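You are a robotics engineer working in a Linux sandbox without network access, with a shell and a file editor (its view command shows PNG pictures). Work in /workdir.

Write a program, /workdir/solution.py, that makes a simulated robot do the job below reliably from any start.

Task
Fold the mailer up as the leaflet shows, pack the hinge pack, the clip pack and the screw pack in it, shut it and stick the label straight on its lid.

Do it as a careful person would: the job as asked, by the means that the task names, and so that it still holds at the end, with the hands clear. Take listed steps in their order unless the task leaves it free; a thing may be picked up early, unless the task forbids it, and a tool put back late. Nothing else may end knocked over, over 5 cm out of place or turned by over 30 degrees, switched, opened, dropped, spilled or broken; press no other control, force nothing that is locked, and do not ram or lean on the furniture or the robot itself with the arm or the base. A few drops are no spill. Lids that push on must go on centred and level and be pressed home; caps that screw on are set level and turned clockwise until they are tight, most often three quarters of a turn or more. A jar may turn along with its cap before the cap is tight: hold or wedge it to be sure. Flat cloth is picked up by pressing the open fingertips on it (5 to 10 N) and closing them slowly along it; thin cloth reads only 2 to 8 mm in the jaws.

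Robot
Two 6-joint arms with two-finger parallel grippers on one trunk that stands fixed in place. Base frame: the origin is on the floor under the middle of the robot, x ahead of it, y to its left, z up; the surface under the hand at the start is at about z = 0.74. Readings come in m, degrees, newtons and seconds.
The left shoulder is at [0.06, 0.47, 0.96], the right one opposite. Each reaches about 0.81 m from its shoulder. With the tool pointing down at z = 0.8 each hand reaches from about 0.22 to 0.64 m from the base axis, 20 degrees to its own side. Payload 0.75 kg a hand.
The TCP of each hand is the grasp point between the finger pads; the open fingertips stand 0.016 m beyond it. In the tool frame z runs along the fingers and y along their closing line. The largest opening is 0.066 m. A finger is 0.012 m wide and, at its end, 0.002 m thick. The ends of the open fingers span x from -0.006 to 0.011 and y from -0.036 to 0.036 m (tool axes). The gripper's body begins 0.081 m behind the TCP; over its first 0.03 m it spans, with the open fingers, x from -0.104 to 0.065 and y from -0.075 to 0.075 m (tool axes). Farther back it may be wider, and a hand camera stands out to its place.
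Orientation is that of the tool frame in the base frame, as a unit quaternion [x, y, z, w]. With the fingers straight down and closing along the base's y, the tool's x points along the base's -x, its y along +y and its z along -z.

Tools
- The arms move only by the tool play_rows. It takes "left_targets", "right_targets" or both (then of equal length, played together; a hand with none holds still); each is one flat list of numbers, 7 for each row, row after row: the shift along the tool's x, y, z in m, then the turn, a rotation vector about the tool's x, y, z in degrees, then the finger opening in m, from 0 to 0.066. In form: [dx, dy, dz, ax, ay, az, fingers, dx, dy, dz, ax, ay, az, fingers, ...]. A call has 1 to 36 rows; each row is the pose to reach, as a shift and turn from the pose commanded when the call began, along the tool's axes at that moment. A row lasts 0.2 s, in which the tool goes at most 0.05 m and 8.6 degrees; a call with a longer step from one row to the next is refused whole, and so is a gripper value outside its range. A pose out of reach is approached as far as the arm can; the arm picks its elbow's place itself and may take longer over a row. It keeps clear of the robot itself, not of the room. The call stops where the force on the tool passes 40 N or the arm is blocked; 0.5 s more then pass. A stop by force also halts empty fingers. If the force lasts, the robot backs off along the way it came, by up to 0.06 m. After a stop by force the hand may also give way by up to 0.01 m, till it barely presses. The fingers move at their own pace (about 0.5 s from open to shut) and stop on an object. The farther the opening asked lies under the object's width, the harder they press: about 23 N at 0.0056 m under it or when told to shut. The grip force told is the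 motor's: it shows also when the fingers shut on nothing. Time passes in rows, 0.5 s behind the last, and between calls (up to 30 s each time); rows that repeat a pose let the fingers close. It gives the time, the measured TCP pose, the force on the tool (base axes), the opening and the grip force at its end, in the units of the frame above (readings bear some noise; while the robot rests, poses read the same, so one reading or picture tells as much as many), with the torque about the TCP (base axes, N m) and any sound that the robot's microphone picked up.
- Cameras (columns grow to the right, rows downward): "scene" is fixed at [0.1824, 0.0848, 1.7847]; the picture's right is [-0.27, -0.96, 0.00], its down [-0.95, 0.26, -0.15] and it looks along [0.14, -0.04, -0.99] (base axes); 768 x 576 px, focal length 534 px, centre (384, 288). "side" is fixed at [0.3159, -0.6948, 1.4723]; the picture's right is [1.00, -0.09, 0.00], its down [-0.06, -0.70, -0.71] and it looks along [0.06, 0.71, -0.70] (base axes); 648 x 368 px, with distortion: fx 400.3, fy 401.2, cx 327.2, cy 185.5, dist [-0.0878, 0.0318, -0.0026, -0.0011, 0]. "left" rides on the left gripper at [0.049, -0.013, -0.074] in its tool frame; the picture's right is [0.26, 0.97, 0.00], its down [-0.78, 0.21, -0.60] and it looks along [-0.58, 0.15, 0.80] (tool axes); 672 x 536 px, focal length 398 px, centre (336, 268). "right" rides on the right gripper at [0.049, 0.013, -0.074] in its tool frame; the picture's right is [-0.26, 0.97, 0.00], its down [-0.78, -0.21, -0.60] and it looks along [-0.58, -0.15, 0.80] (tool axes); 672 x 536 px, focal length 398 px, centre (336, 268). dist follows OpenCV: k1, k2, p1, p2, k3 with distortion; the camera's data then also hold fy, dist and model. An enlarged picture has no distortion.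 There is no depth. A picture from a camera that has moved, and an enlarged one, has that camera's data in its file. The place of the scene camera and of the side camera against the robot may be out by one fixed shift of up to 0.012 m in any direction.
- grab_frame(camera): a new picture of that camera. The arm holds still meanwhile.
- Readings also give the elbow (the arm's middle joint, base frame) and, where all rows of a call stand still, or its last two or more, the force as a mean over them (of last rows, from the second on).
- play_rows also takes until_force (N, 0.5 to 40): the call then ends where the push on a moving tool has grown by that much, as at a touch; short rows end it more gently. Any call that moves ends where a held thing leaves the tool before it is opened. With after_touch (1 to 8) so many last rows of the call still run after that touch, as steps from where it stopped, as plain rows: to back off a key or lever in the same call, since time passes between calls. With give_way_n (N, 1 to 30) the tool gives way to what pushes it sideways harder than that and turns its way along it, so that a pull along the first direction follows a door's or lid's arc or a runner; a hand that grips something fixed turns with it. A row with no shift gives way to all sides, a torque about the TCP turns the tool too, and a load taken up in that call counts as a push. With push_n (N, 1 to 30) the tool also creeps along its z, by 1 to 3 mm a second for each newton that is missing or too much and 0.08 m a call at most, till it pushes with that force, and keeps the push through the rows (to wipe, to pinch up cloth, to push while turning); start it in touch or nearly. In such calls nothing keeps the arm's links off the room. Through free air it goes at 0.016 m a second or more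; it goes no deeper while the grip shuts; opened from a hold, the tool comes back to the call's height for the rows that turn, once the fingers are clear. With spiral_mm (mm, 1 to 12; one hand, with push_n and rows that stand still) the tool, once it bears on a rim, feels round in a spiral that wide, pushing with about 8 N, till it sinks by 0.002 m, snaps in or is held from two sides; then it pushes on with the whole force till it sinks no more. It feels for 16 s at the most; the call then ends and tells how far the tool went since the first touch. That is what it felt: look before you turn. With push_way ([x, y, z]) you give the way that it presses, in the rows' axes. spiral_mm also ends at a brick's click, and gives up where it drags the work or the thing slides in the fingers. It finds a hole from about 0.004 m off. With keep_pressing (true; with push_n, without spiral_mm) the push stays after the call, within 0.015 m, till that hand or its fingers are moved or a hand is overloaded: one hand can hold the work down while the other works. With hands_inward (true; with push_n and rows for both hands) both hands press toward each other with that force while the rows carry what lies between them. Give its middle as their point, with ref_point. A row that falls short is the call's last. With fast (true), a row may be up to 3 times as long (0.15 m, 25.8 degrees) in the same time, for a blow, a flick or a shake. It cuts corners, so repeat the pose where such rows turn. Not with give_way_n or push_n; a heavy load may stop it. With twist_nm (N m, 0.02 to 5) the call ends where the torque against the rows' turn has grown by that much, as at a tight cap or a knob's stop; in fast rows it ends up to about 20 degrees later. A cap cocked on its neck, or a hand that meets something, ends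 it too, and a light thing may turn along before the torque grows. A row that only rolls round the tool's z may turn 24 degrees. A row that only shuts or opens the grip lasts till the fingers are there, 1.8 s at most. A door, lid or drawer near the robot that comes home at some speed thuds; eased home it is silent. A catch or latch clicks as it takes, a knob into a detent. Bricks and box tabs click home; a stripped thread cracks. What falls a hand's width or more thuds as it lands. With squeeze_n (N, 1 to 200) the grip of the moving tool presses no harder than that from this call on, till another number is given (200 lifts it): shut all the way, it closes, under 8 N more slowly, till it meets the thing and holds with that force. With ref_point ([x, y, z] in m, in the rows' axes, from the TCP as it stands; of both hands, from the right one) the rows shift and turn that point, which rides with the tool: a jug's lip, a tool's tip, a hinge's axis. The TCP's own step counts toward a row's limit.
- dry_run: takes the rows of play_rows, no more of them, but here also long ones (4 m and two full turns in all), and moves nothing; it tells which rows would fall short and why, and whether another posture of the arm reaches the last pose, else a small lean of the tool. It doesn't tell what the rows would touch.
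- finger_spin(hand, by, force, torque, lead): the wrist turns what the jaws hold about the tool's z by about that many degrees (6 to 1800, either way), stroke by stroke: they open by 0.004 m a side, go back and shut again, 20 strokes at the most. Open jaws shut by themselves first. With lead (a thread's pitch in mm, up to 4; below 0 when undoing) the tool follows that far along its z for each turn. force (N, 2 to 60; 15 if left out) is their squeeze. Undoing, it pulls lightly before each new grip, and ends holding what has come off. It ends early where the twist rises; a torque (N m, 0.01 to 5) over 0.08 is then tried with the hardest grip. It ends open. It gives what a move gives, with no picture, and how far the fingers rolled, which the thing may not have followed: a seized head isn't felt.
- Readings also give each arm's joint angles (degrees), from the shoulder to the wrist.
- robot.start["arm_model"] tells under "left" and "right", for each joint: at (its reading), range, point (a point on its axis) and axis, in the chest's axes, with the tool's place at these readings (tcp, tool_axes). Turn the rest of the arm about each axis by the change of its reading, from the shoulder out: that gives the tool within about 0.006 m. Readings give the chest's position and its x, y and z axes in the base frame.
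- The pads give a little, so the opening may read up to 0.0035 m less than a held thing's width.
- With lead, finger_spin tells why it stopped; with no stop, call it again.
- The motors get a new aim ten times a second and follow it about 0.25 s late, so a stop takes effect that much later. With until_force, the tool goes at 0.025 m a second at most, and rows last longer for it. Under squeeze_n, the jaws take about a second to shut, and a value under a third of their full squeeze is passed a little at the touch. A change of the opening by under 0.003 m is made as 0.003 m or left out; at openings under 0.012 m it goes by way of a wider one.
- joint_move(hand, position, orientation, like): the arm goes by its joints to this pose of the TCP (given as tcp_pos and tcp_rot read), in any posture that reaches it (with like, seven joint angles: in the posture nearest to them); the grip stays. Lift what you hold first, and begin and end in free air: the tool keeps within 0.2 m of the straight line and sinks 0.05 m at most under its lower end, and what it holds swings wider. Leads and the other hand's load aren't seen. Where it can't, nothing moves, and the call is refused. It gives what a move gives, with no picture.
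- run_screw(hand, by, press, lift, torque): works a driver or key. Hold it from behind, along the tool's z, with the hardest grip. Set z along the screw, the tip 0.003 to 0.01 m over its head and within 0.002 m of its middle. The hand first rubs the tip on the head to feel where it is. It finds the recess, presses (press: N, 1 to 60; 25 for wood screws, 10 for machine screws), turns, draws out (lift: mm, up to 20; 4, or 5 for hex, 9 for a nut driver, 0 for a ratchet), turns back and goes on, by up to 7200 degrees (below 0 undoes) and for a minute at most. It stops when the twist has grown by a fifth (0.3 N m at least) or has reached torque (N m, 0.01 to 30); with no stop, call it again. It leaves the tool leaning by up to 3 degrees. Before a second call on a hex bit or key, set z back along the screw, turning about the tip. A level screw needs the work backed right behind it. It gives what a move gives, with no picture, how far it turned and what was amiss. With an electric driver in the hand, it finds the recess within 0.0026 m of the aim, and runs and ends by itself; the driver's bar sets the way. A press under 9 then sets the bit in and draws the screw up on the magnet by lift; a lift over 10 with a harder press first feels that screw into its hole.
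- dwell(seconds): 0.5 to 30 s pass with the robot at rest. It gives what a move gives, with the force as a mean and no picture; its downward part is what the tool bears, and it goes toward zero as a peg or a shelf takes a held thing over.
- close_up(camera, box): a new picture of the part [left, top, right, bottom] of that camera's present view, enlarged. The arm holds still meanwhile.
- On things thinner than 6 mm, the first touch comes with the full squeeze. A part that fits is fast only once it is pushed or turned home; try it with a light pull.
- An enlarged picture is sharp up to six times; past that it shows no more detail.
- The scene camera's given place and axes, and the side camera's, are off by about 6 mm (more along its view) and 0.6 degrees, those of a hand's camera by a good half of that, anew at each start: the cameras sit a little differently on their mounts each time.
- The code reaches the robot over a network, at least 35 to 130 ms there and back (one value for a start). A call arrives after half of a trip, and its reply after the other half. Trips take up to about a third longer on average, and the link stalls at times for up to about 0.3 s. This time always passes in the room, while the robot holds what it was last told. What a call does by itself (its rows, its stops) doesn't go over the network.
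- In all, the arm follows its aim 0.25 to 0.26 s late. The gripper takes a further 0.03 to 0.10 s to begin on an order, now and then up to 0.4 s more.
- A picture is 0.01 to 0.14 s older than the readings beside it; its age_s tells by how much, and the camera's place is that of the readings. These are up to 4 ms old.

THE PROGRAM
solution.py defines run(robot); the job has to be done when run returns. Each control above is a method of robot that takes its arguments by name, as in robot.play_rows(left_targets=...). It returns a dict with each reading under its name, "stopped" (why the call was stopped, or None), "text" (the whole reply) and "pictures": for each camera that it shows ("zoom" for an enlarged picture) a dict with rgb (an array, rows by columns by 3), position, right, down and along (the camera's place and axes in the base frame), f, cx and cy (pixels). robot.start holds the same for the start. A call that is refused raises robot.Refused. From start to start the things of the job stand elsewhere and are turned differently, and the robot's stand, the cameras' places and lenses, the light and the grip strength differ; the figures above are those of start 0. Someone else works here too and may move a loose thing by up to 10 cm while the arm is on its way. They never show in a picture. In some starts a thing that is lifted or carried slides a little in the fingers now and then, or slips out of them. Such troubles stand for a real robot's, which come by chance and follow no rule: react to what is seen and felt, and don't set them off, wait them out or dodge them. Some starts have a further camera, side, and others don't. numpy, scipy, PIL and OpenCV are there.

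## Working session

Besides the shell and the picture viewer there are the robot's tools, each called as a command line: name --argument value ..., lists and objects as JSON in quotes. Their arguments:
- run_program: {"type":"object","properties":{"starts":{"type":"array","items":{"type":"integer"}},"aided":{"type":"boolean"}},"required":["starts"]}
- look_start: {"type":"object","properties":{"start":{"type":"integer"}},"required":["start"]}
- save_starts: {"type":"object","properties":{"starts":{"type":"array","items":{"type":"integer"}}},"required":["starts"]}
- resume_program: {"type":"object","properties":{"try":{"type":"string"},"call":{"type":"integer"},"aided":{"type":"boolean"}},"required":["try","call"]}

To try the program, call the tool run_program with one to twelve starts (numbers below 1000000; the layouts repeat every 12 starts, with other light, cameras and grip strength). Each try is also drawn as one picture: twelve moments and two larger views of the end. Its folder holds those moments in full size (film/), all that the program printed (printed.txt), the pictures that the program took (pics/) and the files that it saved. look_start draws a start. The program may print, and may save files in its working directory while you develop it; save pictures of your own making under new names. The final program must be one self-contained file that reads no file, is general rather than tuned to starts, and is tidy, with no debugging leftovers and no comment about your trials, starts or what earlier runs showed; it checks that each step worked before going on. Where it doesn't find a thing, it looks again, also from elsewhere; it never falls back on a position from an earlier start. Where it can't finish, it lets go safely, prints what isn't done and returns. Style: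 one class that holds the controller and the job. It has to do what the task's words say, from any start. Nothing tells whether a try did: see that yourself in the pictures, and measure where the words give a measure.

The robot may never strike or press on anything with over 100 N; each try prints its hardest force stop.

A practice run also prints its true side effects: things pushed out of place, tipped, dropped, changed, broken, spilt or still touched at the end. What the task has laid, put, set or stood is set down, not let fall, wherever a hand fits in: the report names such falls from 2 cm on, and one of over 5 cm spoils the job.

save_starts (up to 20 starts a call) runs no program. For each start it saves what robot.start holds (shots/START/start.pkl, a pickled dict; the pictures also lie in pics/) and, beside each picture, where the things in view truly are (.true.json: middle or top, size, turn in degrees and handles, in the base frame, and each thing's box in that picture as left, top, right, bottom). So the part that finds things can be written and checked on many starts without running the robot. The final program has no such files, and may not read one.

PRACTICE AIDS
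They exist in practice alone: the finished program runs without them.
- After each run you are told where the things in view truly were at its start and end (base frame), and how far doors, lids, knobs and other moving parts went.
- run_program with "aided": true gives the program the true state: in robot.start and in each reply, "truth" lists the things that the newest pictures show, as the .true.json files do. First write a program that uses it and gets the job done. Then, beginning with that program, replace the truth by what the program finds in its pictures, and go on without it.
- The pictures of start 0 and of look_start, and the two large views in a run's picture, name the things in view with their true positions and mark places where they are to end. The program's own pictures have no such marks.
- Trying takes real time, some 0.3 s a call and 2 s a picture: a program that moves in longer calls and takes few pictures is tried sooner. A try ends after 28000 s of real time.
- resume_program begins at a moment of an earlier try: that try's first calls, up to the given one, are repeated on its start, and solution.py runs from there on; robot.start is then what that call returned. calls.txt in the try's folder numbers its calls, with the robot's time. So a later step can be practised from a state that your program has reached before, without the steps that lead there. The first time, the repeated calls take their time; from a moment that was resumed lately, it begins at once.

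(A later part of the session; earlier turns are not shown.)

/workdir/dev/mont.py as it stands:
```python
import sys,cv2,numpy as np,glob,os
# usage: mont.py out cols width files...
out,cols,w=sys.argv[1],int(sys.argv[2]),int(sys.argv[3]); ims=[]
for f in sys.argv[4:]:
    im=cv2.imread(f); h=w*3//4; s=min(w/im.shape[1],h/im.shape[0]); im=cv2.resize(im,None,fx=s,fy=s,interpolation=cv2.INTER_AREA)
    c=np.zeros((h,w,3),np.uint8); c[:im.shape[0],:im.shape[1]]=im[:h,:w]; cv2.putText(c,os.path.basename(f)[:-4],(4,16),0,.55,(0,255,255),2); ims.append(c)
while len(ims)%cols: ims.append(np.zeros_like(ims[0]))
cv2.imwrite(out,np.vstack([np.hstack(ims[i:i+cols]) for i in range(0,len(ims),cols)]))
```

View /workdir/tmp/a.png

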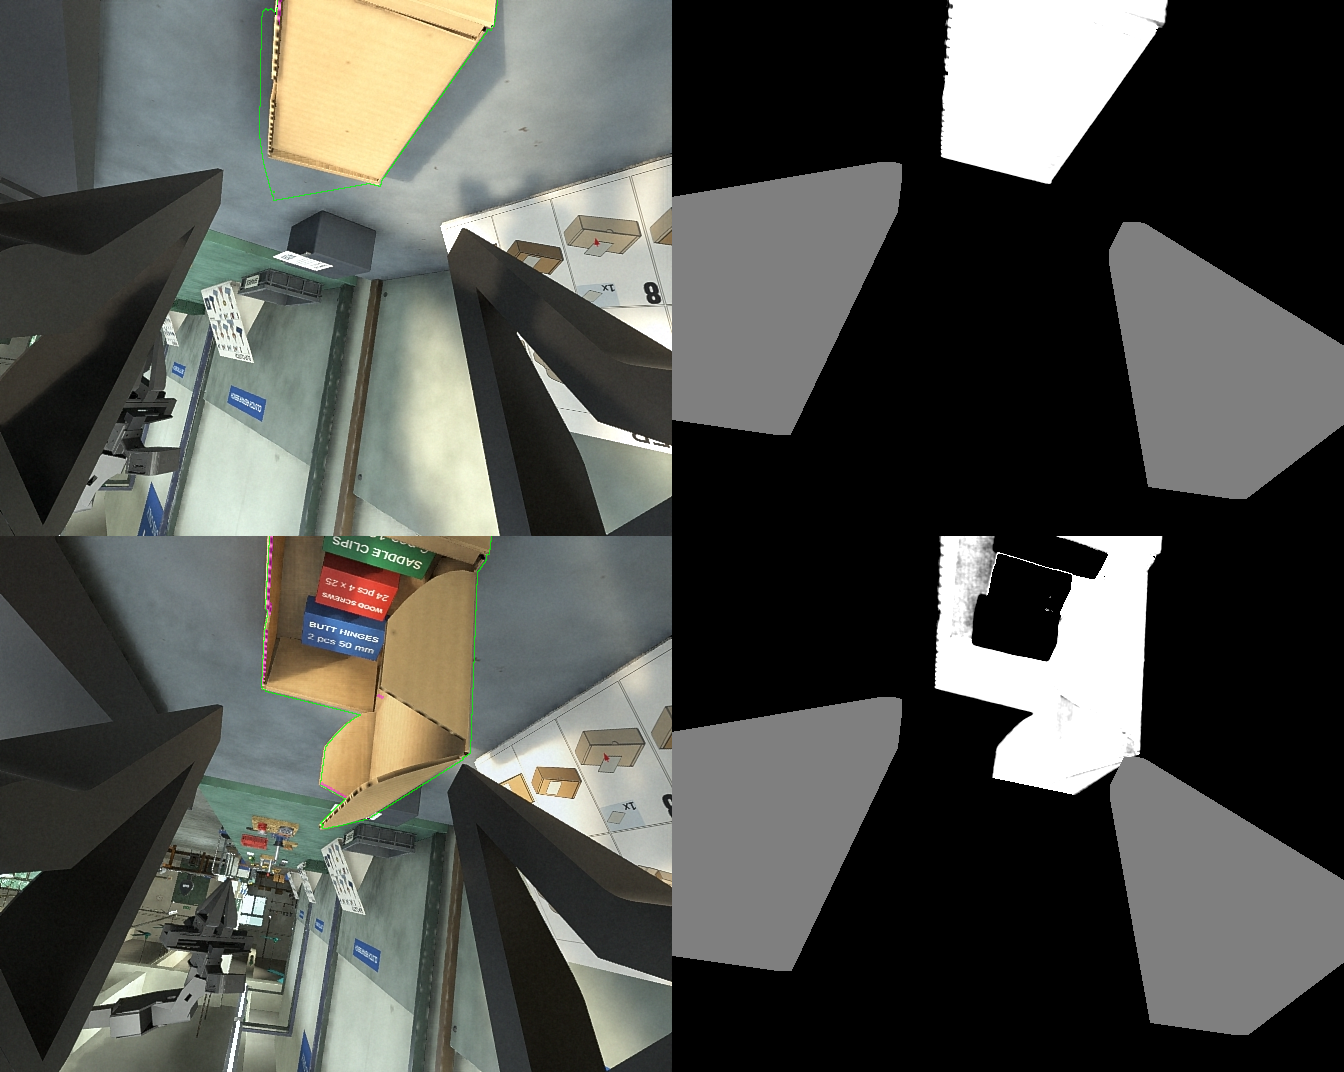

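```bash
cd /workdir && ls src dev tmp | head -150 && wc -l src/*.py && cat b.sh lr.sh flt.sh
```

```text
dev:
base.py
cal11.py
calan.py
calan2.py
calx.py
chk1.py
chk2.py
ctl.py
design_survey.py
dp.py
dry.py
e1.py
e10.py
e11.py
e12.py
e13.py
e14.py
e15.py
e16.py
e17.py
e18.py
e19.py
e2.py
e20.py
e21.py
e22.py
e23.py
e24.py
e25.py
e26.py
e27.py
e28.py
e29.py
e3.py
e30.py
e31.py
e32.py
e33.py
e34.py
e35.py
e36.py
e37.py
e4.py
e5.py
e6.py
e7.py
e8.py
e9.py
fing.py
fr.py
geo.py
kin.py
kp.py
mont.py
off.py
old_swivel.py
sim.py
vfit.py
vis.py

src:
a_head.py
b_ctl.py
c_cal.py
c_see.py
d_place.py
dev.py
e_fold.py
f_pack.py
g_shut.py
h_label.py
i_job.py

tmp:
a.png
b.png
cal.pkl
cal.py
cal2.py
calsets.pkl
f_blank.png
f_left00.png
f_left01.png
f_left02.png
f_left03.png
f_left04.png
f_left05.png
f_left06.png
f_left07.png
f_left08.png
f_left09.png
f_left10.png
f_left11.png
f_left12.png
f_left13.png
f_left14.png
f_left15.png
f_left16.png
f_left17.png
f_left18.png
f_left19.png
f_left20.png
f_left21.png
f_right00.png
f_right01.png
f_right02.png
f_right03.png
f_right04.png
f_right05.png
f_right06.png
f_right07.png
f_right08.png
f_right09.png
f_right10.png
f_right11.png
f_right12.png
f_right13.png
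f_right14.png
f_right15.png
f_right16.png
f_right17.png
f_right18.png
f_right19.png
f_right20.png
f_right21.png
fing.py
g1.py
g2.py
g3.py
h1.py
h2.py
h3.py
leaf.png
o1
o2
old1
p1.py
p2.py
r1.py
r2.py
rect.py
s1.py
s2.py
s3.py
s4.py
s5.py
scenes0.png
scenes1.png
scenes2.png
   348 src/a_head.py
   252 src/b_ctl.py
   200 src/c_cal.py
   153 src/c_see.py
   126 src/d_place.py
   105 src/dev.py
   210 src/e_fold.py
   166 src/f_pack.py
    93 src/g_shut.py
   124 src/h_label.py
    67 src/i_job.py
  1844 total
#!/bin/bash
cd /workdir; cat src/[a-y]_*.py src/dev.py $1 > solution.py; python3 -m py_compile solution.py; date +%T
#!/bin/bash
# last run: print, and montage of snaps.  usage: lr.sh cols width [glob]
cd /workdir; python3 -c "import cv2,numpy;cv2.imwrite(\"tmp/a.png\",numpy.zeros((8,8),\"uint8\"))"; D=$(ls -d runs/* | sort -V | tail -1); date +%T; echo $D
cat $D/log.txt 2>/dev/null | tail -${N:-70}
if [ -n "$1" ] && ls $D/${3:-s[0-9]*.png} >/dev/null 2>&1; then python3 dev/mont.py tmp/a.png $1 $2 $(cd $D; ls ${3:-s[0-9]*.png} | sed "s#^#$D/#"); fi
#!/bin/bash
sed -E 's/ [LR](be|fe|ow)=(89|90|91)//g; s/ [LR]iw=(98|99)//g; s/ [LR]wt=(80|81)//g; s/ (bw|fw)=(88|89|90)//g' | cut -c1-${W:-200}
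```

```bash
cd /workdir && cat src/a_head.py src/b_ctl.py
```

```text
"""Fold a roll-end mailer, pack three packs in it, shut it and label it."""
import re
from itertools import product

import cv2
import numpy as np
from scipy.ndimage import map_coordinates
from scipy.optimize import least_squares
from scipy.spatial.transform import Rotation

A = np.array
HANDS = ("left", "right")
SIDE = {"left": -1, "right": 1}     # the end of the mailer (sign of its x) that a hand serves
OTHER = {"left": "right", "right": "left"}

# Lengths are in mm and angles in degrees. The mailer's frame has its origin on the table
# under the middle of the floor, x along the long side and y towards the lid.
TABLE = 740.0
TIP = A([1.5, 0, 16])               # middle of the finger ends, in the tool frame
JOINT_MIN = A([-175, -104, 2, -175, -105, -175.0])
JOINT_MAX = A([175, 70, 178, 175, 126, 175.0])
STIFFNESS = A([43, 265, 227, 10.4, 37, 10.4])   # N m per radian
# How far out an arm may be: its joint zeros, its shoulder, the seat of its fingers and its camera's mount.
ARM_SPREAD = A([1, 0.7, 0.7, 3, 3, 4, 5, 5, 3, 2.5, 2.5, 2.5, 0.4, 0.4, 0.1, 4, 4, 4, 1, 1, 1])
# A finger: half its width and its thickness at the end, and the slopes of its four faces.
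FINGER = (4.92, 2.02, 0.09, 0.425, 0.35, 0.2)
# A hand as boxes, from its fingertips: three stretches of the shut fingers, rail, the two cameras, body.
HAND_BOXES = A([((-10, -9, -20), (8, 9, 0)), ((-20, -20, -50), (14, 20, -20)), ((-30, -36, -97), (20, 36, -50)),
                ((-35, -76, -125), (20, 76, -97)), ((30, -24, -112), (64, 24, -82)), ((-115, -22, -160), (-40, 22, -97)),
                ((-38, -32, -250), (38, 32, -125))])
HAND = np.vstack([np.stack(np.meshgrid(*(np.linspace(a, b, 2 + (b - a) // 20) for a, b in zip(*box))), -1).reshape(-1, 3)
                  for box in HAND_BOXES])
# What stands round the work place: the edge of the robot's stand and the leaflet.
ROOM = A([(180, y, 833) for y in range(-600, 600, 15)]
         + [(615 + 0.45 * z, y, TABLE + z) for y in range(-300, 300, 20) for z in range(0, 260, 20)])
# Azimuth, pitch, roll and place of the right hand for calibration; the left hand mirrors them.
SURVEY = [(230, 80, 0, 160, 140, 70), (200, 50, 0, -40, 100, 110), (110, 60, -120, 180, -20, 150),
          (160, 80, 30, 160, -60, 80), (160, 40, 150, 220, -20, 150), (220, 40, 150, 140, 20, 150),
          (140, 50, 120, -80, 160, 110), (110, 50, 0, 40, 20, 110)]
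UP = A([0, 0, 1.0])
SET = 0.6                           # the share of a fold that a crease keeps when it is held a while
# Where the middle of the mailer's floor is brought: while it is flat, for its left end, and for the rest.
HOME, LEFT_WORK, RIGHT_WORK = A([(338, -15.0), (380, -15), (380, 40)])
# Each pack: its strongest colour and by how much at least, its size, and its place on the mailer's floor.
PACKS = {"hinge pack": (2, 0.28, (70, 42, 17), (46, 6)), "clip pack": (1, 0.2, (70, 36, 17), (-49, 6)),
         "screw pack": (0, 0.45, (55, 36, 17), (-3, 6))}
CUBE = A(list(product((-0.5, 0.5), (-0.5, 0.5), (0, 1))))
PACK_TOP = A(list(product(np.linspace(-0.5, 0.5, 6), np.linspace(-0.5, 0.5, 4), [1])))
# Points round the label with their outward normals; the height of its feeder; its place on the lid.
LABEL_RIM, LABEL_OUT = A([((side * 30, y, 0), (side, 0, 0)) for side in (-1, 1) for y in range(-39, 40, 3)]
                         + [((x, end * 42.5, 0), (0, end, 0)) for end in (-1, 1) for x in range(-27, 28, 3)]).swapaxes(0, 1)
FEEDER_HEIGHT = 75
LABEL_PLACE = A([20, 2, 56.5])


def turn(axis, angle):
    c, s = np.cos(np.radians(angle)), np.sin(np.radians(angle))
    return A({"x": [[1, 0, 0], [0, c, -s], [0, s, c]], "y": [[c, 0, s], [0, 1, 0], [-s, 0, c]],
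              "z": [[c, -s, 0], [s, c, 0], [0, 0, 1]]}[axis])


def rotation(vector):
    return Rotation.from_rotvec(vector, degrees=True).as_matrix()


def rotvec(matrix):
    return Rotation.from_matrix(matrix).as_rotvec(degrees=True)


def norm(v):
    return np.linalg.norm(v, axis=-1)


def unit(v):
    return v / (norm(v)[..., None] + 1e-9)


def wrap(angle, period=360):
    return (angle + period / 2) % period - period / 2


def chain(hand, q):
    """Joint axes, joint points, fingertip place and tool axes for six joint angles."""
    m = SIDE[hand]
    shoulder = A([60, -470.0 * m, 960])
    r0 = turn("z", m * q[0])
    r1 = r0 @ turn("y", q[1])
    r2 = r1 @ turn("y", q[2])
    r3 = r2 @ turn("z", m * q[3])
    tool = r3 @ turn("y", q[4]) @ turn("z", m * q[5])
    elbow = shoulder + r1 @ A([60, 0, 300.0])
    wrist = elbow + 300 * r2[:, 2]
    axes = A([[0, 0, m], r0[:, 1], r0[:, 1], m * r2[:, 2], r3[:, 1], m * tool[:, 2]])
    return axes, A([shoulder, shoulder, elbow, wrist, wrist, wrist]), wrist + tool @ (TIP + [0, 0, 200]), tool


def forward(hand, q):
    return chain(hand, q)[2:]


def inverse(hand, place, tool, bent=1):
    """The joint angles that put the fingertips there, with the wrist bent down (1) or up (-1), or None."""
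    m = SIDE[hand]
    w = place - tool @ (TIP + [0, 0, 200]) - [60, -470.0 * m, 960]
    upper, out = np.hypot(60, 300), np.hypot(w[0], w[1])
    c = (w @ w - upper ** 2 - 300 ** 2) / (600 * upper)
    if abs(c) > 1:
        return None
    bend, kink = np.arccos(c), np.arctan2(60, 300)
    lean = np.arctan2(out, w[2]) - np.arctan2(300 * np.sin(bend), upper + 300 * np.cos(bend))
    q0, q1, q2 = np.degrees([np.arctan2(w[1], w[0]), lean - kink, bend + kink])
    r = (turn("z", q0) @ turn("y", q1 + q2)).T @ tool
    q3, q5 = np.degrees([np.arctan2(bent * r[1, 2], bent * r[0, 2]), np.arctan2(bent * r[2, 1], -bent * r[2, 0])])
    q = A([m * q0, q1, q2, m * q3, bent * np.degrees(np.arccos(np.clip(r[2, 2], -1, 1))), m * q5])
    return q if (q >= JOINT_MIN).all() and (q <= JOINT_MAX).all() else None


def yielding(hand, q, force):
    """Per joint: how far it yields to gravity and to the tool's push, and its friction band."""
    axes, points, tip, tool = chain(hand, q)
    shoulder, elbow, wrist = points[1:4]
    masses = [(1, 0.8, shoulder + 0.7 * (elbow - shoulder)), (2, 0.55, elbow + 0.6 * (wrist - elbow)),
              (4, 0.15, wrist + 45 * tool[:, 2]), (5, 0.59, wrist + tool @ A([-27, 0, 111]))]
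    load = np.zeros(6)
    for last, mass, centre in masses:
        load[:last + 1] += (axes * np.cross(centre - points, [0, 0, -0.00981 * mass])).sum(1)[:last + 1]
    push = (axes * np.cross(tip - points, force / 1000)).sum(1)
    sag = A([0, 0.175, 0.183, 0.35, 0.22, 0]) * load
    band = A([0.27, 0.155, 0.122, 0.17, 0.17, 0.29]) + A([0, 0.091, 0.112, 0, 0, 0]) * abs(load)
    return sag - np.degrees(push / STIFFNESS), band


def pointing(azimuth, pitch, roll=0):
    """Tool axes that point at that azimuth and so far below level; at roll 0 the jaws close level."""
    return turn("z", azimuth) @ turn("y", 90 + pitch) @ turn("z", roll)


def clearance(points, place, tool, opening=0):
    """How far a hand in this pose stays from the nearest of these points."""
    points = (points - place) @ tool
    wider = np.outer([1, 1, 1, 0, 0, 0, 0], [0, opening / 2, 0])
    beyond = np.maximum(HAND_BOXES[:, 0] - wider - points[:, None], points[:, None] - HAND_BOXES[:, 1] - wider)
    return norm(beyond.clip(0)).min()


def posed(hand, place, azimuth, pitch, roll=0):
    """A place and tool axes given for the right hand, mirrored if it is the left one."""
    m = SIDE[hand]
    return A(place, float) * [m, 1, 1], pointing(90 + m * (azimuth - 90), pitch, m * roll)


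# The die-cut blank: half its outline, and the slots in its floor.
HALF = [(0, -98), (6, -99.5), (10, -104), (11.5, -109), (95.5, -109), (95.5, -107.3), (119.5, -105.5),
        (145, -91.5), (145, -60.5), (140.5, -56.5), (98, -56.5), (98, -54), (104, -55.3), (153.3, -55.3),
        (153.3, -51.8), (160.5, -51.5), (212.7, -48.5), (212.7, -39), (215.7, -36.5), (215.7, -20),
        (212.7, -17.5), (212.7, 17.5), (215.7, 20), (215.7, 36.5), (212.7, 39), (212.7, 48.5), (160.5, 51.5),
        (153.3, 51.8), (153.3, 55.3), (104, 55.3), (98, 54), (98, 56.5), (140.5, 56.5), (145, 60.5), (145, 91.5),
        (119.5, 105.5), (95.5, 107.3), (95.5, 109), (87.5, 109), (87.5, 111), (99, 114), (108, 120.5),
        (116.5, 130), (126, 143), (132.7, 155), (132.7, 190.5), (87.5, 206), (87.5, 213), (82, 213), (82, 238),
        (80.5, 246), (75.5, 253.5), (68.5, 258.5), (60, 260.5), (0, 260.5)]
OUTLINE = A(HALF + [(-x, y) for x, y in HALF[-2:0:-1]])
SLOTS = [A([(x - 2.2, y - 11), (x - 2.2, y + 11), (x + 2.2, y + 11), (x + 2.2, y - 11)])
         for x in (-91.3, 91.3) for y in (-28, 28)]


# The panels of the right half: parent, a point of the crease, the way outward from it, and the outline.
SHAPES = {
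    "floor": (None, (0, 0), (0, 0), [(98, -54), (98, 54)]),
    "front": ("floor", (0, -54), (0, -1), [(0, -98), (6, -99.5), (11.5, -109), (95.5, -109), (95.5, -54)]),
    "back": ("floor", (0, 54), (0, 1), [(95.5, 54), (95.5, 109)]),
    "lid": ("back", (0, 109), (0, 1), [(87.5, 109), (87.5, 213)]),
    "tuck": ("lid", (0, 213), (0, 1), [(82, 213), (82, 238), (80.5, 246), (75.5, 253.5), (68.5, 258.5), (60, 260.5)]),
    "front ear": ("front", (95.5, 0), (1, 0), [(95.5, -107.3), (119.5, -105.5), (145, -91.5), (145, -60.5),
                                               (140.5, -56.5), (95.5, -56.5)]),
    "back ear": ("back", (95.5, 0), (1, 0), [(95.5, 56.5), (140.5, 56.5), (145, 60.5), (145, 91.5), (119.5, 105.5),
                                             (95.5, 107.3)]),
    "wing": ("lid", (87.5, 0), (1, 0), [(87.5, 111), (99, 114), (108, 120.5), (116.5, 130), (126, 143), (132.7, 155),
                                        (132.7, 190.5), (87.5, 206)]),
    "outer": ("floor", (98, 0), (1, 0), [(98, -55), (153.3, -55.3), (153.3, 55.3), (98, 55)]),
    "top": ("outer", (153.3, 0), (1, 0), [(153.3, -51.8), (160.3, -51.5), (160.3, 51.5), (153.3, 51.8)]),
    "inner": ("top", (160.3, 0), (1, 0), [(160.3, -51.5), (212.7, -48.5), (212.7, 48.5), (160.3, 51.5)]),
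}


def flat_panels():
    """Each panel's parent, hinge point, way outward and outline; side panels go by (name, side)."""
    found = {}
    for name, (parent, point, outward, outline) in SHAPES.items():
        for side in ((-1, 1) if outward[0] else (0,)):
            key, flip = ((name, side), [side, 1]) if side else (name, [1, 1])
            shape = A(outline) * flip if side else np.vstack([outline, A(outline)[::-1] * [-1, 1]])
            found[key] = (parent if parent in found else (parent, side), np.r_[A(point) * flip, 1.5], A(outward) * flip, shape)
    return found


PANELS = flat_panels()
# The cut edges of each panel, as pairs of points in the middle of the card's thickness.
CUTS = {key: A([[(*a, 1.5), (*b, 1.5)] for a, b in zip(shape, np.roll(shape, -1, 0))
                if norm(b - a) > 4 and cv2.pointPolygonTest(OUTLINE.astype(np.float32), tuple((a + b) / 2), True) < 1.5]).reshape(-1, 2, 3)
        for key, (*_, shape) in PANELS.items()}


def dots(shape, pitch):
    """Points that cover a polygon."""
    low, high = shape.min(0), shape.max(0)
    grid = product(*(np.linspace(a, b, 2 + int((b - a) / pitch)) for a, b in zip(low, high)))
    return A([*shape, *(p for p in grid if cv2.pointPolygonTest(shape.astype(np.float32), p, True) > -1)])


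DOTS = {key: dots(shape, 12) for key, (*_, shape) in PANELS.items()}
# Points round each panel: the panel's number, the place on the flat blank and the way along the rim.
RIM_PANEL, RIM, RIM_ALONG = map(A, zip(*(
    (k, [*point, 1.5], [*unit(b - a), 0]) for k, (*_, shape) in enumerate(PANELS.values())
    for a, b in zip(shape, np.roll(shape, -1, 0)) for point in np.linspace(a, b, 1 + round(norm(b - a) / 5))[1:-1])))


# How the outer wall, top and inner wall of a side may stand, from flat to locked.
SIDE_STATES = [(0, 0, 0), (0, 20, 0), (20, 30, 0), (40, 45, 3), (55, 55, 5), (66, 59, 6), (75, 62, 20), (80, 65, 40),
               (90, 85, 45), (90, 95, 60), (90, 90, 90)]


# How lid and tuck flap may stand once the flap is creased, from upright to shut.
LID_STATES = [{"lid": lid, "tuck": 64 if lid < 66 else 88} for lid in range(0, 91, 3)]


def side_folds(side, angles):
    return {(name, side): float(angle) for name, angle in zip(("outer", "top", "inner"), angles)}


def panels(folds):
    """Axes, shift and flat outline of each panel for these crease angles."""
    found = {}
    for key, (parent, hinge, outward, shape) in PANELS.items():
        axes, shift = found.get(parent, (np.eye(3), np.zeros(3)))[:2]
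        fold = turn("y", -outward[0] * folds.get(key, 0)) if outward[0] else turn("x", outward[1] * folds.get(key, 0))
        found[key] = (axes @ fold, shift + axes @ (hinge - fold @ hinge), shape)
    return found


def spot(folds, panel, x, y, z=1.5):
    """Where a point of the flat blank comes to lie."""
    axes, shift, _ = panels(folds)[panel]
    return axes @ [x, y, z] + shift


# Strokes of the right hand that fold a panel; the left hand mirrors them. Each row: the crease's angle; the
# point that the finger touches, as on the flat blank; azimuth, pitch and roll of the hand; its opening; its push.
PAGE = [(0, 104, 180, 9.7, 180, 36, 90, 66, 0), (10, 104.5, 179, 16, 173, 24, 72, 66, 0.8),
        (20, 105, 178, 18.5, 171, 16, 60, 66, 1.1), (50, 105, 178, 18.5, 172, 16, 35, 66, 1.1),
        (90, 105, 178, 18.5, 168, 16, 10, 66, 1.1)]
BACK = [(40, 80, 185, 3, 187, 8, 45, 0, 1), (70, 80, 185, 5, 200, 10, 30, 0, 1), (90, 80, 185, 5, 205, 15, 20, 0, 1),
        (130, 80, 185, 6, 203, 35, 0, 0, 1), (170, 80, 185, 7, 198, 55, 0, 0, 1)]
BACK_LOW = [(70, 70, 122, -3, 207, 27, 40, 0, 1.7), (95, 70, 122, -2.5, 217, 33, 40, 0, 1.7),
            (125, 70, 122, -2, 226, 36, 40, 0, 1.7), (152, 70, 122, -1.5, 226, 38, 40, 0, 1.9)]
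FRONT = [(20, -25, -97, -14.5, 135, 76, 135, 66, 2.3), (50, -25, -92, -7, 135, 76, 135, 66, 2.3),
         (75, -25, -91, 0, 135, 76, 135, 66, 2.8), (90, -25, -92, 0, 132, 72, 126, 66, 3.2),
         (125, -25, -93, 0, 130, 64, 112, 66, 3.2), (160, -25, -94, 0, 130, 62, 106, 66, 3.4)]
EARS = {"front ear": [(0, 133, -81, -3, 178, 42, 120, 0, 0.9), (45, 133, -81, -2.5, 170, 41, 120, 0, 0.9),
                      (90, 133, -81, -2.5, 169, 40, 112, 0, 0.9), (120, 133, -81, -2.5, 175, 41, 100, 0, 0.9),
                      (150, 133, -81, -2.5, 184, 42, 110, 0, 0.9)],
        "back ear": [(0, 133, 81, -3, 202, 47, 100, 0, 0.9), (45, 133, 81, -2.5, 188, 40, 100, 0, 0.9),
                     (90, 133, 81, -2.5, 172, 39, 80, 0, 0.9), (150, 133, 81, -2.5, 157, 39, 80, 0, 0.9)]}
WING = [(0, 122, 160, -3, 208, 22, -90, 0, 1.8), (30, 122, 160, -2.5, 200, 22, -90, 0, 1.8),
        (90, 122, 160, -2.5, 180, 22, -90, 0, 1.8), (145, 122, 160, -2.5, 160, 22, -90, 0, 1.8),
        (170, 122, 160, -2.5, 149, 22, -90, 0, 1.8)]
NUDGE = {"back": BACK_LOW, "front": [(0, 76, -100, -3, 90, 75, 0, 0, 0.6)]}
# Strokes that fold a side, in the plane across its creases. Each row: x and z of the finger that works; pitch
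# and opening of the hand; the push along x and z. RAISE works with the lower finger and ROLL with the upper one.
RAISE = [(216, 45, 80, 66, 0, 0), (216, 7, 80, 66, 0, 0), (203, 8, 80, 66, -0.8, 0), (196, 19, 80, 66, -1.5, 0.3),
< truncated lines 270-326 >
...each` pixels.

        Gives the pixels found, the edge normals in the picture and the size of the fall."""
        at = self.pixel(points)
        t = self.pixel(points + along) - at
        n = np.c_[t[:, 1], -t[:, 0]] / (norm(t)[:, None] + 1e-9)
        n *= np.sign(((self.pixel(points + outward) - at) * n).sum(1))[:, None]
        steps = np.arange(-reach - 2, reach + 2.01, 0.5)
        where = (at[:, None] + n[:, None] * steps[:, None] - 0.5).transpose(2, 0, 1)[::-1]
        value = map_coordinates(image, where, order=1, mode="nearest")
        fall, steps = value[:, 2:-2] if ridge else value[:, :-4] - value[:, 4:], steps[2:-2]
        if hidden is not None:
            fall *= map_coordinates(hidden, where, order=0, mode="nearest")[:, 2:-2] == 0
        j = np.argmax(fall[:, 1:-1] * (1 - 0.3 * (steps[1:-1] / (reach + 1)) ** 2), 1) + 1
        before, peak, after = (fall[np.arange(len(j)), j + k] for k in (-1, 0, 1))
        shift = steps[j] + 0.5 * np.clip((before - after) / (2 * (before - 2 * peak + after) - 1e-9), -1, 1)
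        return at + n * shift[:, None], n, peak * (self.holds(at) & (abs(shift) < reach))


class Trouble(Exception):
    """A step could not be done."""


class Job:
    # ------------------------------------------------------------------ the arms
    def __init__(self, robot):
        self.robot, self.now = robot, robot.start
        self.table = TABLE
        self.origin, self.yaw = A([350, 0, TABLE]), -90.0       # the mailer's frame
        self.zero = {h: np.zeros(6) for h in HANDS}             # true less read joint angles
        self.mount = {h: np.zeros(6) for h in HANDS}            # true less told place of a hand camera
        self.scene_fix = np.zeros(6)
        self.shift = {h: np.zeros(3) for h in HANDS}            # true less told place of a shoulder
        self.wrist = {h: np.zeros(6) for h in HANDS}            # true less told seat of the fingers
        self.folds = dict.fromkeys(list(PANELS)[1:], 0.0)       # the angle of each crease
        self.room = ROOM                                        # points on other things, in the base frame
        self.grip, self.bent = {h: 66.0 for h in HANDS}, {h: 1 for h in HANDS}
        self.sent, self.goal, self.way, self.trim, self.push = {}, {}, {}, {}, {}
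        self.clicks = 0                                         # how many the microphone has picked up
        self.locked = set()                                     # sides whose tabs have clicked
        self.packs = {}                                         # each pack's foot, yaw and size as last seen
        self.adrift = set()                                     # hands whose command is not exactly known
        for h in HANDS:
            self.push[h] = np.zeros(3)
            self.rest(h)
        self.scene = View(robot.start["pictures"]["scene"])

    def call(self, name, **arguments):
        try:
            reply = getattr(self.robot, name)(**arguments)
        except self.robot.Refused as refusal:
            raise Trouble(str(refusal)) from None
        if "left_tcp_pos" in reply:
            self.now = reply
        self.clicks += sum(heard.count("click") for heard in re.findall("heard:.*", reply["text"]))
        return reply

    def reading(self, h):
        tool = Rotation.from_quat(self.now[h + "_tcp_rot"]).as_matrix()
        return 1000 * A(self.now[h + "_tcp_pos"]) + tool @ TIP, tool

    def joints(self, h):
        """The joint angles as read, refined by the finer reading of the tool's pose."""
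        coarse = np.delete(A(self.now[h + "_joint angles"], float), 2)
        fine = inverse(h, *self.reading(h), np.copysign(1, coarse[4]))
        return fine if fine is not None and abs(fine - coarse).max() < 1 else coarse

    def opening(self, h):
        return 1000 * self.now[h + "_opening"]

    def stopped(self, h):
        """After a stop the robot commands the pose that it measured; an arm that rests on nothing has sagged since."""
        q = self.joints(h)
        self.sent[h] = forward(h, q - (self.push[h][2] > -10) * yielding(h, q, np.zeros(3))[0])
        self.adrift.add(h)

    def rest(self, h):
        """Takes the arm's present pose as its aim."""
        self.stopped(h)
        self.goal[h], self.way[h], self.trim[h], self.push[h] = self.joints(h), np.zeros(6), np.zeros(6), np.zeros(3)

    def anchor(self, h):
        """Rows are relative; in free air, this gives the hand the command that it is thought to have."""
        place, tool = self.sent[h]
        self.call("joint_move", hand=h, position=((place - tool @ TIP) / 1000).tolist(),
                  orientation=Rotation.from_matrix(tool).as_quat().tolist(), like=np.insert(self.goal[h], 2, 0).tolist())
        self.adrift.discard(h)

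    def rebend(self, h, bent):
        """Bends a wrist down (1) or up (-1), high over its own side of the table."""
        if self.bent[h] != bent:
            place = self.local([440, -330 * SIDE[h], self.table + 220])
            tools = {1: pointing(25 * SIDE[h] - self.yaw, 78), -1: pointing(10 * SIDE[h] - self.yaw, 28, 90 * SIDE[h])}
            self.fly(**{h: (place, tools[-bent])})
            self.bent[h] = bent
            q = self.goal[h] = self.solve(h, place, tools[bent])
            self.sent[h] = forward(h, q - yielding(h, q, np.zeros(3))[0])
            self.anchor(h)

    def world(self, place):
        return self.origin + A(place, float) @ turn("z", self.yaw).T

    def local(self, place):
        return (A(place, float) - self.origin) @ turn("z", self.yaw)

    def true_pose(self, h, q):
        place, tool = forward(h, q + self.zero[h])
        return place + self.shift[h] + tool @ self.wrist[h][:3], tool @ rotation(self.wrist[h][3:])

    def pose_at(self, h, q):
        place, tool = self.true_pose(h, q)
        return self.local(place), turn("z", -self.yaw) @ tool

    def pose(self, h):
        """Where the fingertips truly are, in the mailer's frame."""
        return self.pose_at(h, self.joints(h))

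    def aim(self, h):
        return self.pose_at(h, self.goal[h])

    def lag(self, h):
        return self.pose(h)[0] - self.aim(h)[0]

    def solve(self, h, place, tool):
        tool = turn("z", self.yaw) @ tool @ rotation(-self.wrist[h][3:])
        q = inverse(h, self.world(place) - self.shift[h] - tool @ self.wrist[h][:3], tool, self.bent[h])
        return None if q is None else q - self.zero[h]

    def easy(self, h, place, tool):
        """Whether a pose lies well within reach, with the wrist bent enough to be steered."""
        q = self.solve(h, place, tool)
        return q is not None and q[2] > 34 and abs(q[4]) > 24

    def path(self, h, stops, step=30, swing=6.5):
        """Rows (joints, opening, push) through stops of (place, tool axes, opening, push); None keeps one."""
        rows = []
        last = [*self.aim(h), self.grip[h], self.push[h]]
        for stop in stops:
            stop = list(stop) + [None] * 4
            new = [a if b is None else A(b, float) for a, b in zip(last, stop)]
            spin = rotvec(last[1].T @ new[1])
            n = int(np.ceil(max(1, norm(new[0] - last[0]) / step, norm(spin) / swing, norm(new[3] - last[3]) / 4) - 1e-3))
            for u in np.arange(1, n + 1) / n:
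                place = last[0] + u * (new[0] - last[0])
                q = self.solve(h, place, last[1] @ rotation(u * spin))
                if q is None:
                    raise Trouble(f"the {h} hand cannot reach {np.round(self.world(place))}")
                rows.append((q, float(new[2]), last[3] + u * (new[3] - last[3])))
            last = new
        return rows

    @staticmethod
    def sweep(h, q0, q1):
        """Joint angles, row by row, of a quick move through free air."""
        places, tools = zip(*(forward(h, q) for q in np.linspace(q0, q1, 11)))
        pace = max(norm(np.diff(places, axis=0)).max() / 72,
                   max(norm(rotvec(a.T @ b)) for a, b in zip(tools, tools[1:])) / 17)
        n = int(np.ceil(10 * pace)) + 1
        return [q0 + u * (q1 - q0) for u in (np.r_[0.5, np.arange(1.5, n - 1), n - 1] / (n - 1) if n > 1 else [1])]

    def obstacles(self, h, but=None):
        """Points on all that a hand has to keep clear of, but for the pack of that name."""
        card = np.vstack([DOTS[key] @ axes[:, :2].T + shift + 1.5 * axes[:, 2]
                          for key, (axes, shift, _) in panels(self.folds).items()])
        place, tool = self.aim(OTHER[h])
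        return np.vstack([card[card[:, 2] > 6], place + HAND @ tool.T, self.local(self.room)]
                         + [self.local(self.pack_top(name)) for name in self.packs if name != but])

    def route(self, h, place, tool, grip=None):
        """Rows that take the arm by its joints to a pose, with a detour where the direct way is not clear."""
        grip = self.grip[h] if grip is None else grip
        start, goal, points = self.goal[h], self.solve(h, place, tool), self.obstacles(h)
        if goal is None:
            raise Trouble(f"the {h} hand cannot reach {np.round(self.world(place))}")

        def near(q):
            place, tool = self.pose_at(h, q)
            ways = [(0, 0, 70), (0, -50, 90), (90 * SIDE[h], -30, 60), -90 * tool[:, 2], (0, -40, 170), (120 * SIDE[h], -60, 150)]
            return [q] + [v for v in (self.solve(h, place + way, tool) for way in ways) if v is not None]

        def risk(q0, q1):
            count = 2 + int(abs(q1 - q0).max() / 3)
            poses = [self.pose_at(h, q) for q in np.linspace(q0, q1, count)[1:-1]]
            return sum(max(0, 22 - min(clearance(points, *pose, max(grip, self.grip[h])), pose[0][2] + 5)) ** 2 / 20
                       for pose in poses) + abs(q1 - q0).max() / 30

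        legs = [(start, goal)]
        if risk(start, goal) > abs(goal - start).max() / 30 + 3:
            outs, ins = ([(risk(q, v), v) for v in near(q)] for q in (start, goal))
            (_, out), (_, into) = min(product(outs, ins), key=lambda p: p[0][0] + p[1][0] + risk(p[0][1], p[1][1]))
            legs = [(a, b) for a, b in ((start, out), (out, into), (into, goal)) if a is not b]
        rows = [q for a, b in legs for q in [*self.sweep(h, a, b), b]][:-1]
        return [(q, grip, np.zeros(3)) for q in rows]

    def play(self, plans, ways=None, resume=6, **options):
        """Plays rows for one hand or both, with each joint's sag and friction made up for."""
        count = max(map(len, plans.values()))
        for first in range(0, count, 36):
            targets = {}
            for h, plan in plans.items():
                origin, axes = self.sent[h]
                origin, targets[h + "_targets"] = origin - axes @ TIP, []
                for k in range(first, min(first + 36, count)):
                    q, self.grip[h], self.push[h] = plan[min(k, len(plan) - 1)]
                    self.way[h] = ways[h] if ways else np.clip(self.way[h] + (q - self.goal[h]) / 0.1, -1, 1)
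                    self.goal[h] = q
                    sag, band = yielding(h, q, turn("z", self.yaw) @ self.push[h])
                    place, tool = self.sent[h] = forward(h, q - sag + band * self.way[h] + self.trim[h])
                    shift = (place - tool @ TIP - origin) @ axes / 1000
                    targets[h + "_targets"] += [*map(float, shift), *map(float, rotvec(axes.T @ tool)),
                                                float(np.clip(self.grip[h] / 1000, 0, 0.066))]
            reply = self.call("play_rows", **targets, **options)
            if "held thing" in (reply["stopped"] or "") and resume:
                # Card that yields between the fingers is taken for a thing that slips: go on from there.
                done = first + int(re.search(r"row (\d+)", reply["stopped"])[1]) - 1
                for h in HANDS:
                    self.stopped(h)
                rest = {h: plans.get(h, [])[done:] or [(self.goal[h], self.grip[h], self.push[h])] for h in HANDS}
                return self.play(rest, resume=resume - 1, **options)
            astray = any(norm(self.lag(h)) > 35 + 5 * norm(self.push[h][:2]) for h in plans)
            if reply["stopped"] or "out of reach" in reply["text"] or astray:
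                for h in HANDS if reply["stopped"] else plans:
                    self.rest(h)
                raise Trouble(reply["stopped"] or "a hand fell short of its way")

    def go(self, h, *stops, step=30, swing=6.5, **options):
        """Takes a hand through stops. If the other holds the mailer down, it takes up the sideways push."""
        plans, other = {h: self.path(h, stops, step, swing)}, OTHER[h]
        if self.push[other][2] < -10:
            plans[other] = [(self.goal[other], self.grip[other], self.push[other] + 0.8 * (self.push[h] - push) * [1, 1, 0])
                            for *_, push in plans[h]]
        self.play(plans, **options)

    def fly(self, **poses):
        """Takes hands through free air to (place, tool axes[, opening])."""
        for h in poses:
            self.trim[h] = np.zeros(6)
        self.play({h: self.route(h, *pose) for h, pose in poses.items()}, fast=True)
        for h in self.adrift & set(poses):
            self.anchor(h)

    def settle(self, *hands, within=0.8, tries=4):
        """Trims the command of hands in free air till they stand where they should."""
        for _ in range(tries):
            plans, ways = {}, {}
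            for h in (h for h in hands if norm(self.lag(h)) > within):
                error = self.goal[h] - self.joints(h)
                error *= abs(error) > [0.04, 0.04, 0.05, 0.1, 0.1, 0.3]
                back = (error != 0) & (error * self.way[h] <= 0)
                self.trim[h] = self.trim[h] + np.clip(np.where(back, 0.5, 1) * error, -1, 1)
                plans[h], ways[h] = [(self.goal[h], self.grip[h], self.push[h])], np.where(back, np.sign(error), self.way[h])
            if not plans:
                break
            self.play(plans, ways)

    def park(self, *hands):
        """Takes hands up and aside, out of the scene camera's way."""
        for h in hands:
            self.rebend(h, 1)
        self.fly(**{h: (self.local([300, -400 * SIDE[h], self.table + 230]),
                        pointing(55 * SIDE[h] - self.yaw, 75)) for h in hands})

    def let_go(self):
        """Takes all pushes off and draws the hands back from the work, the one that holds it down last."""
        for h in sorted(HANDS, key=lambda h: -self.push[h][2]):
            place, tool = self.aim(h)
            ways = (-65 * tool[:, 2] + 10 * UP, 65 * UP, 30 * UP) if place[2] < 170 else ()
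            for way in ways:
                try:
                    self.go(h, (None, None, None, 0 * UP), (None, None, min(66, self.opening(h) + 10)), (None,),
                            (place + way,), step=12)
                    break
                except Trouble:
                    place = self.aim(h)[0]
```

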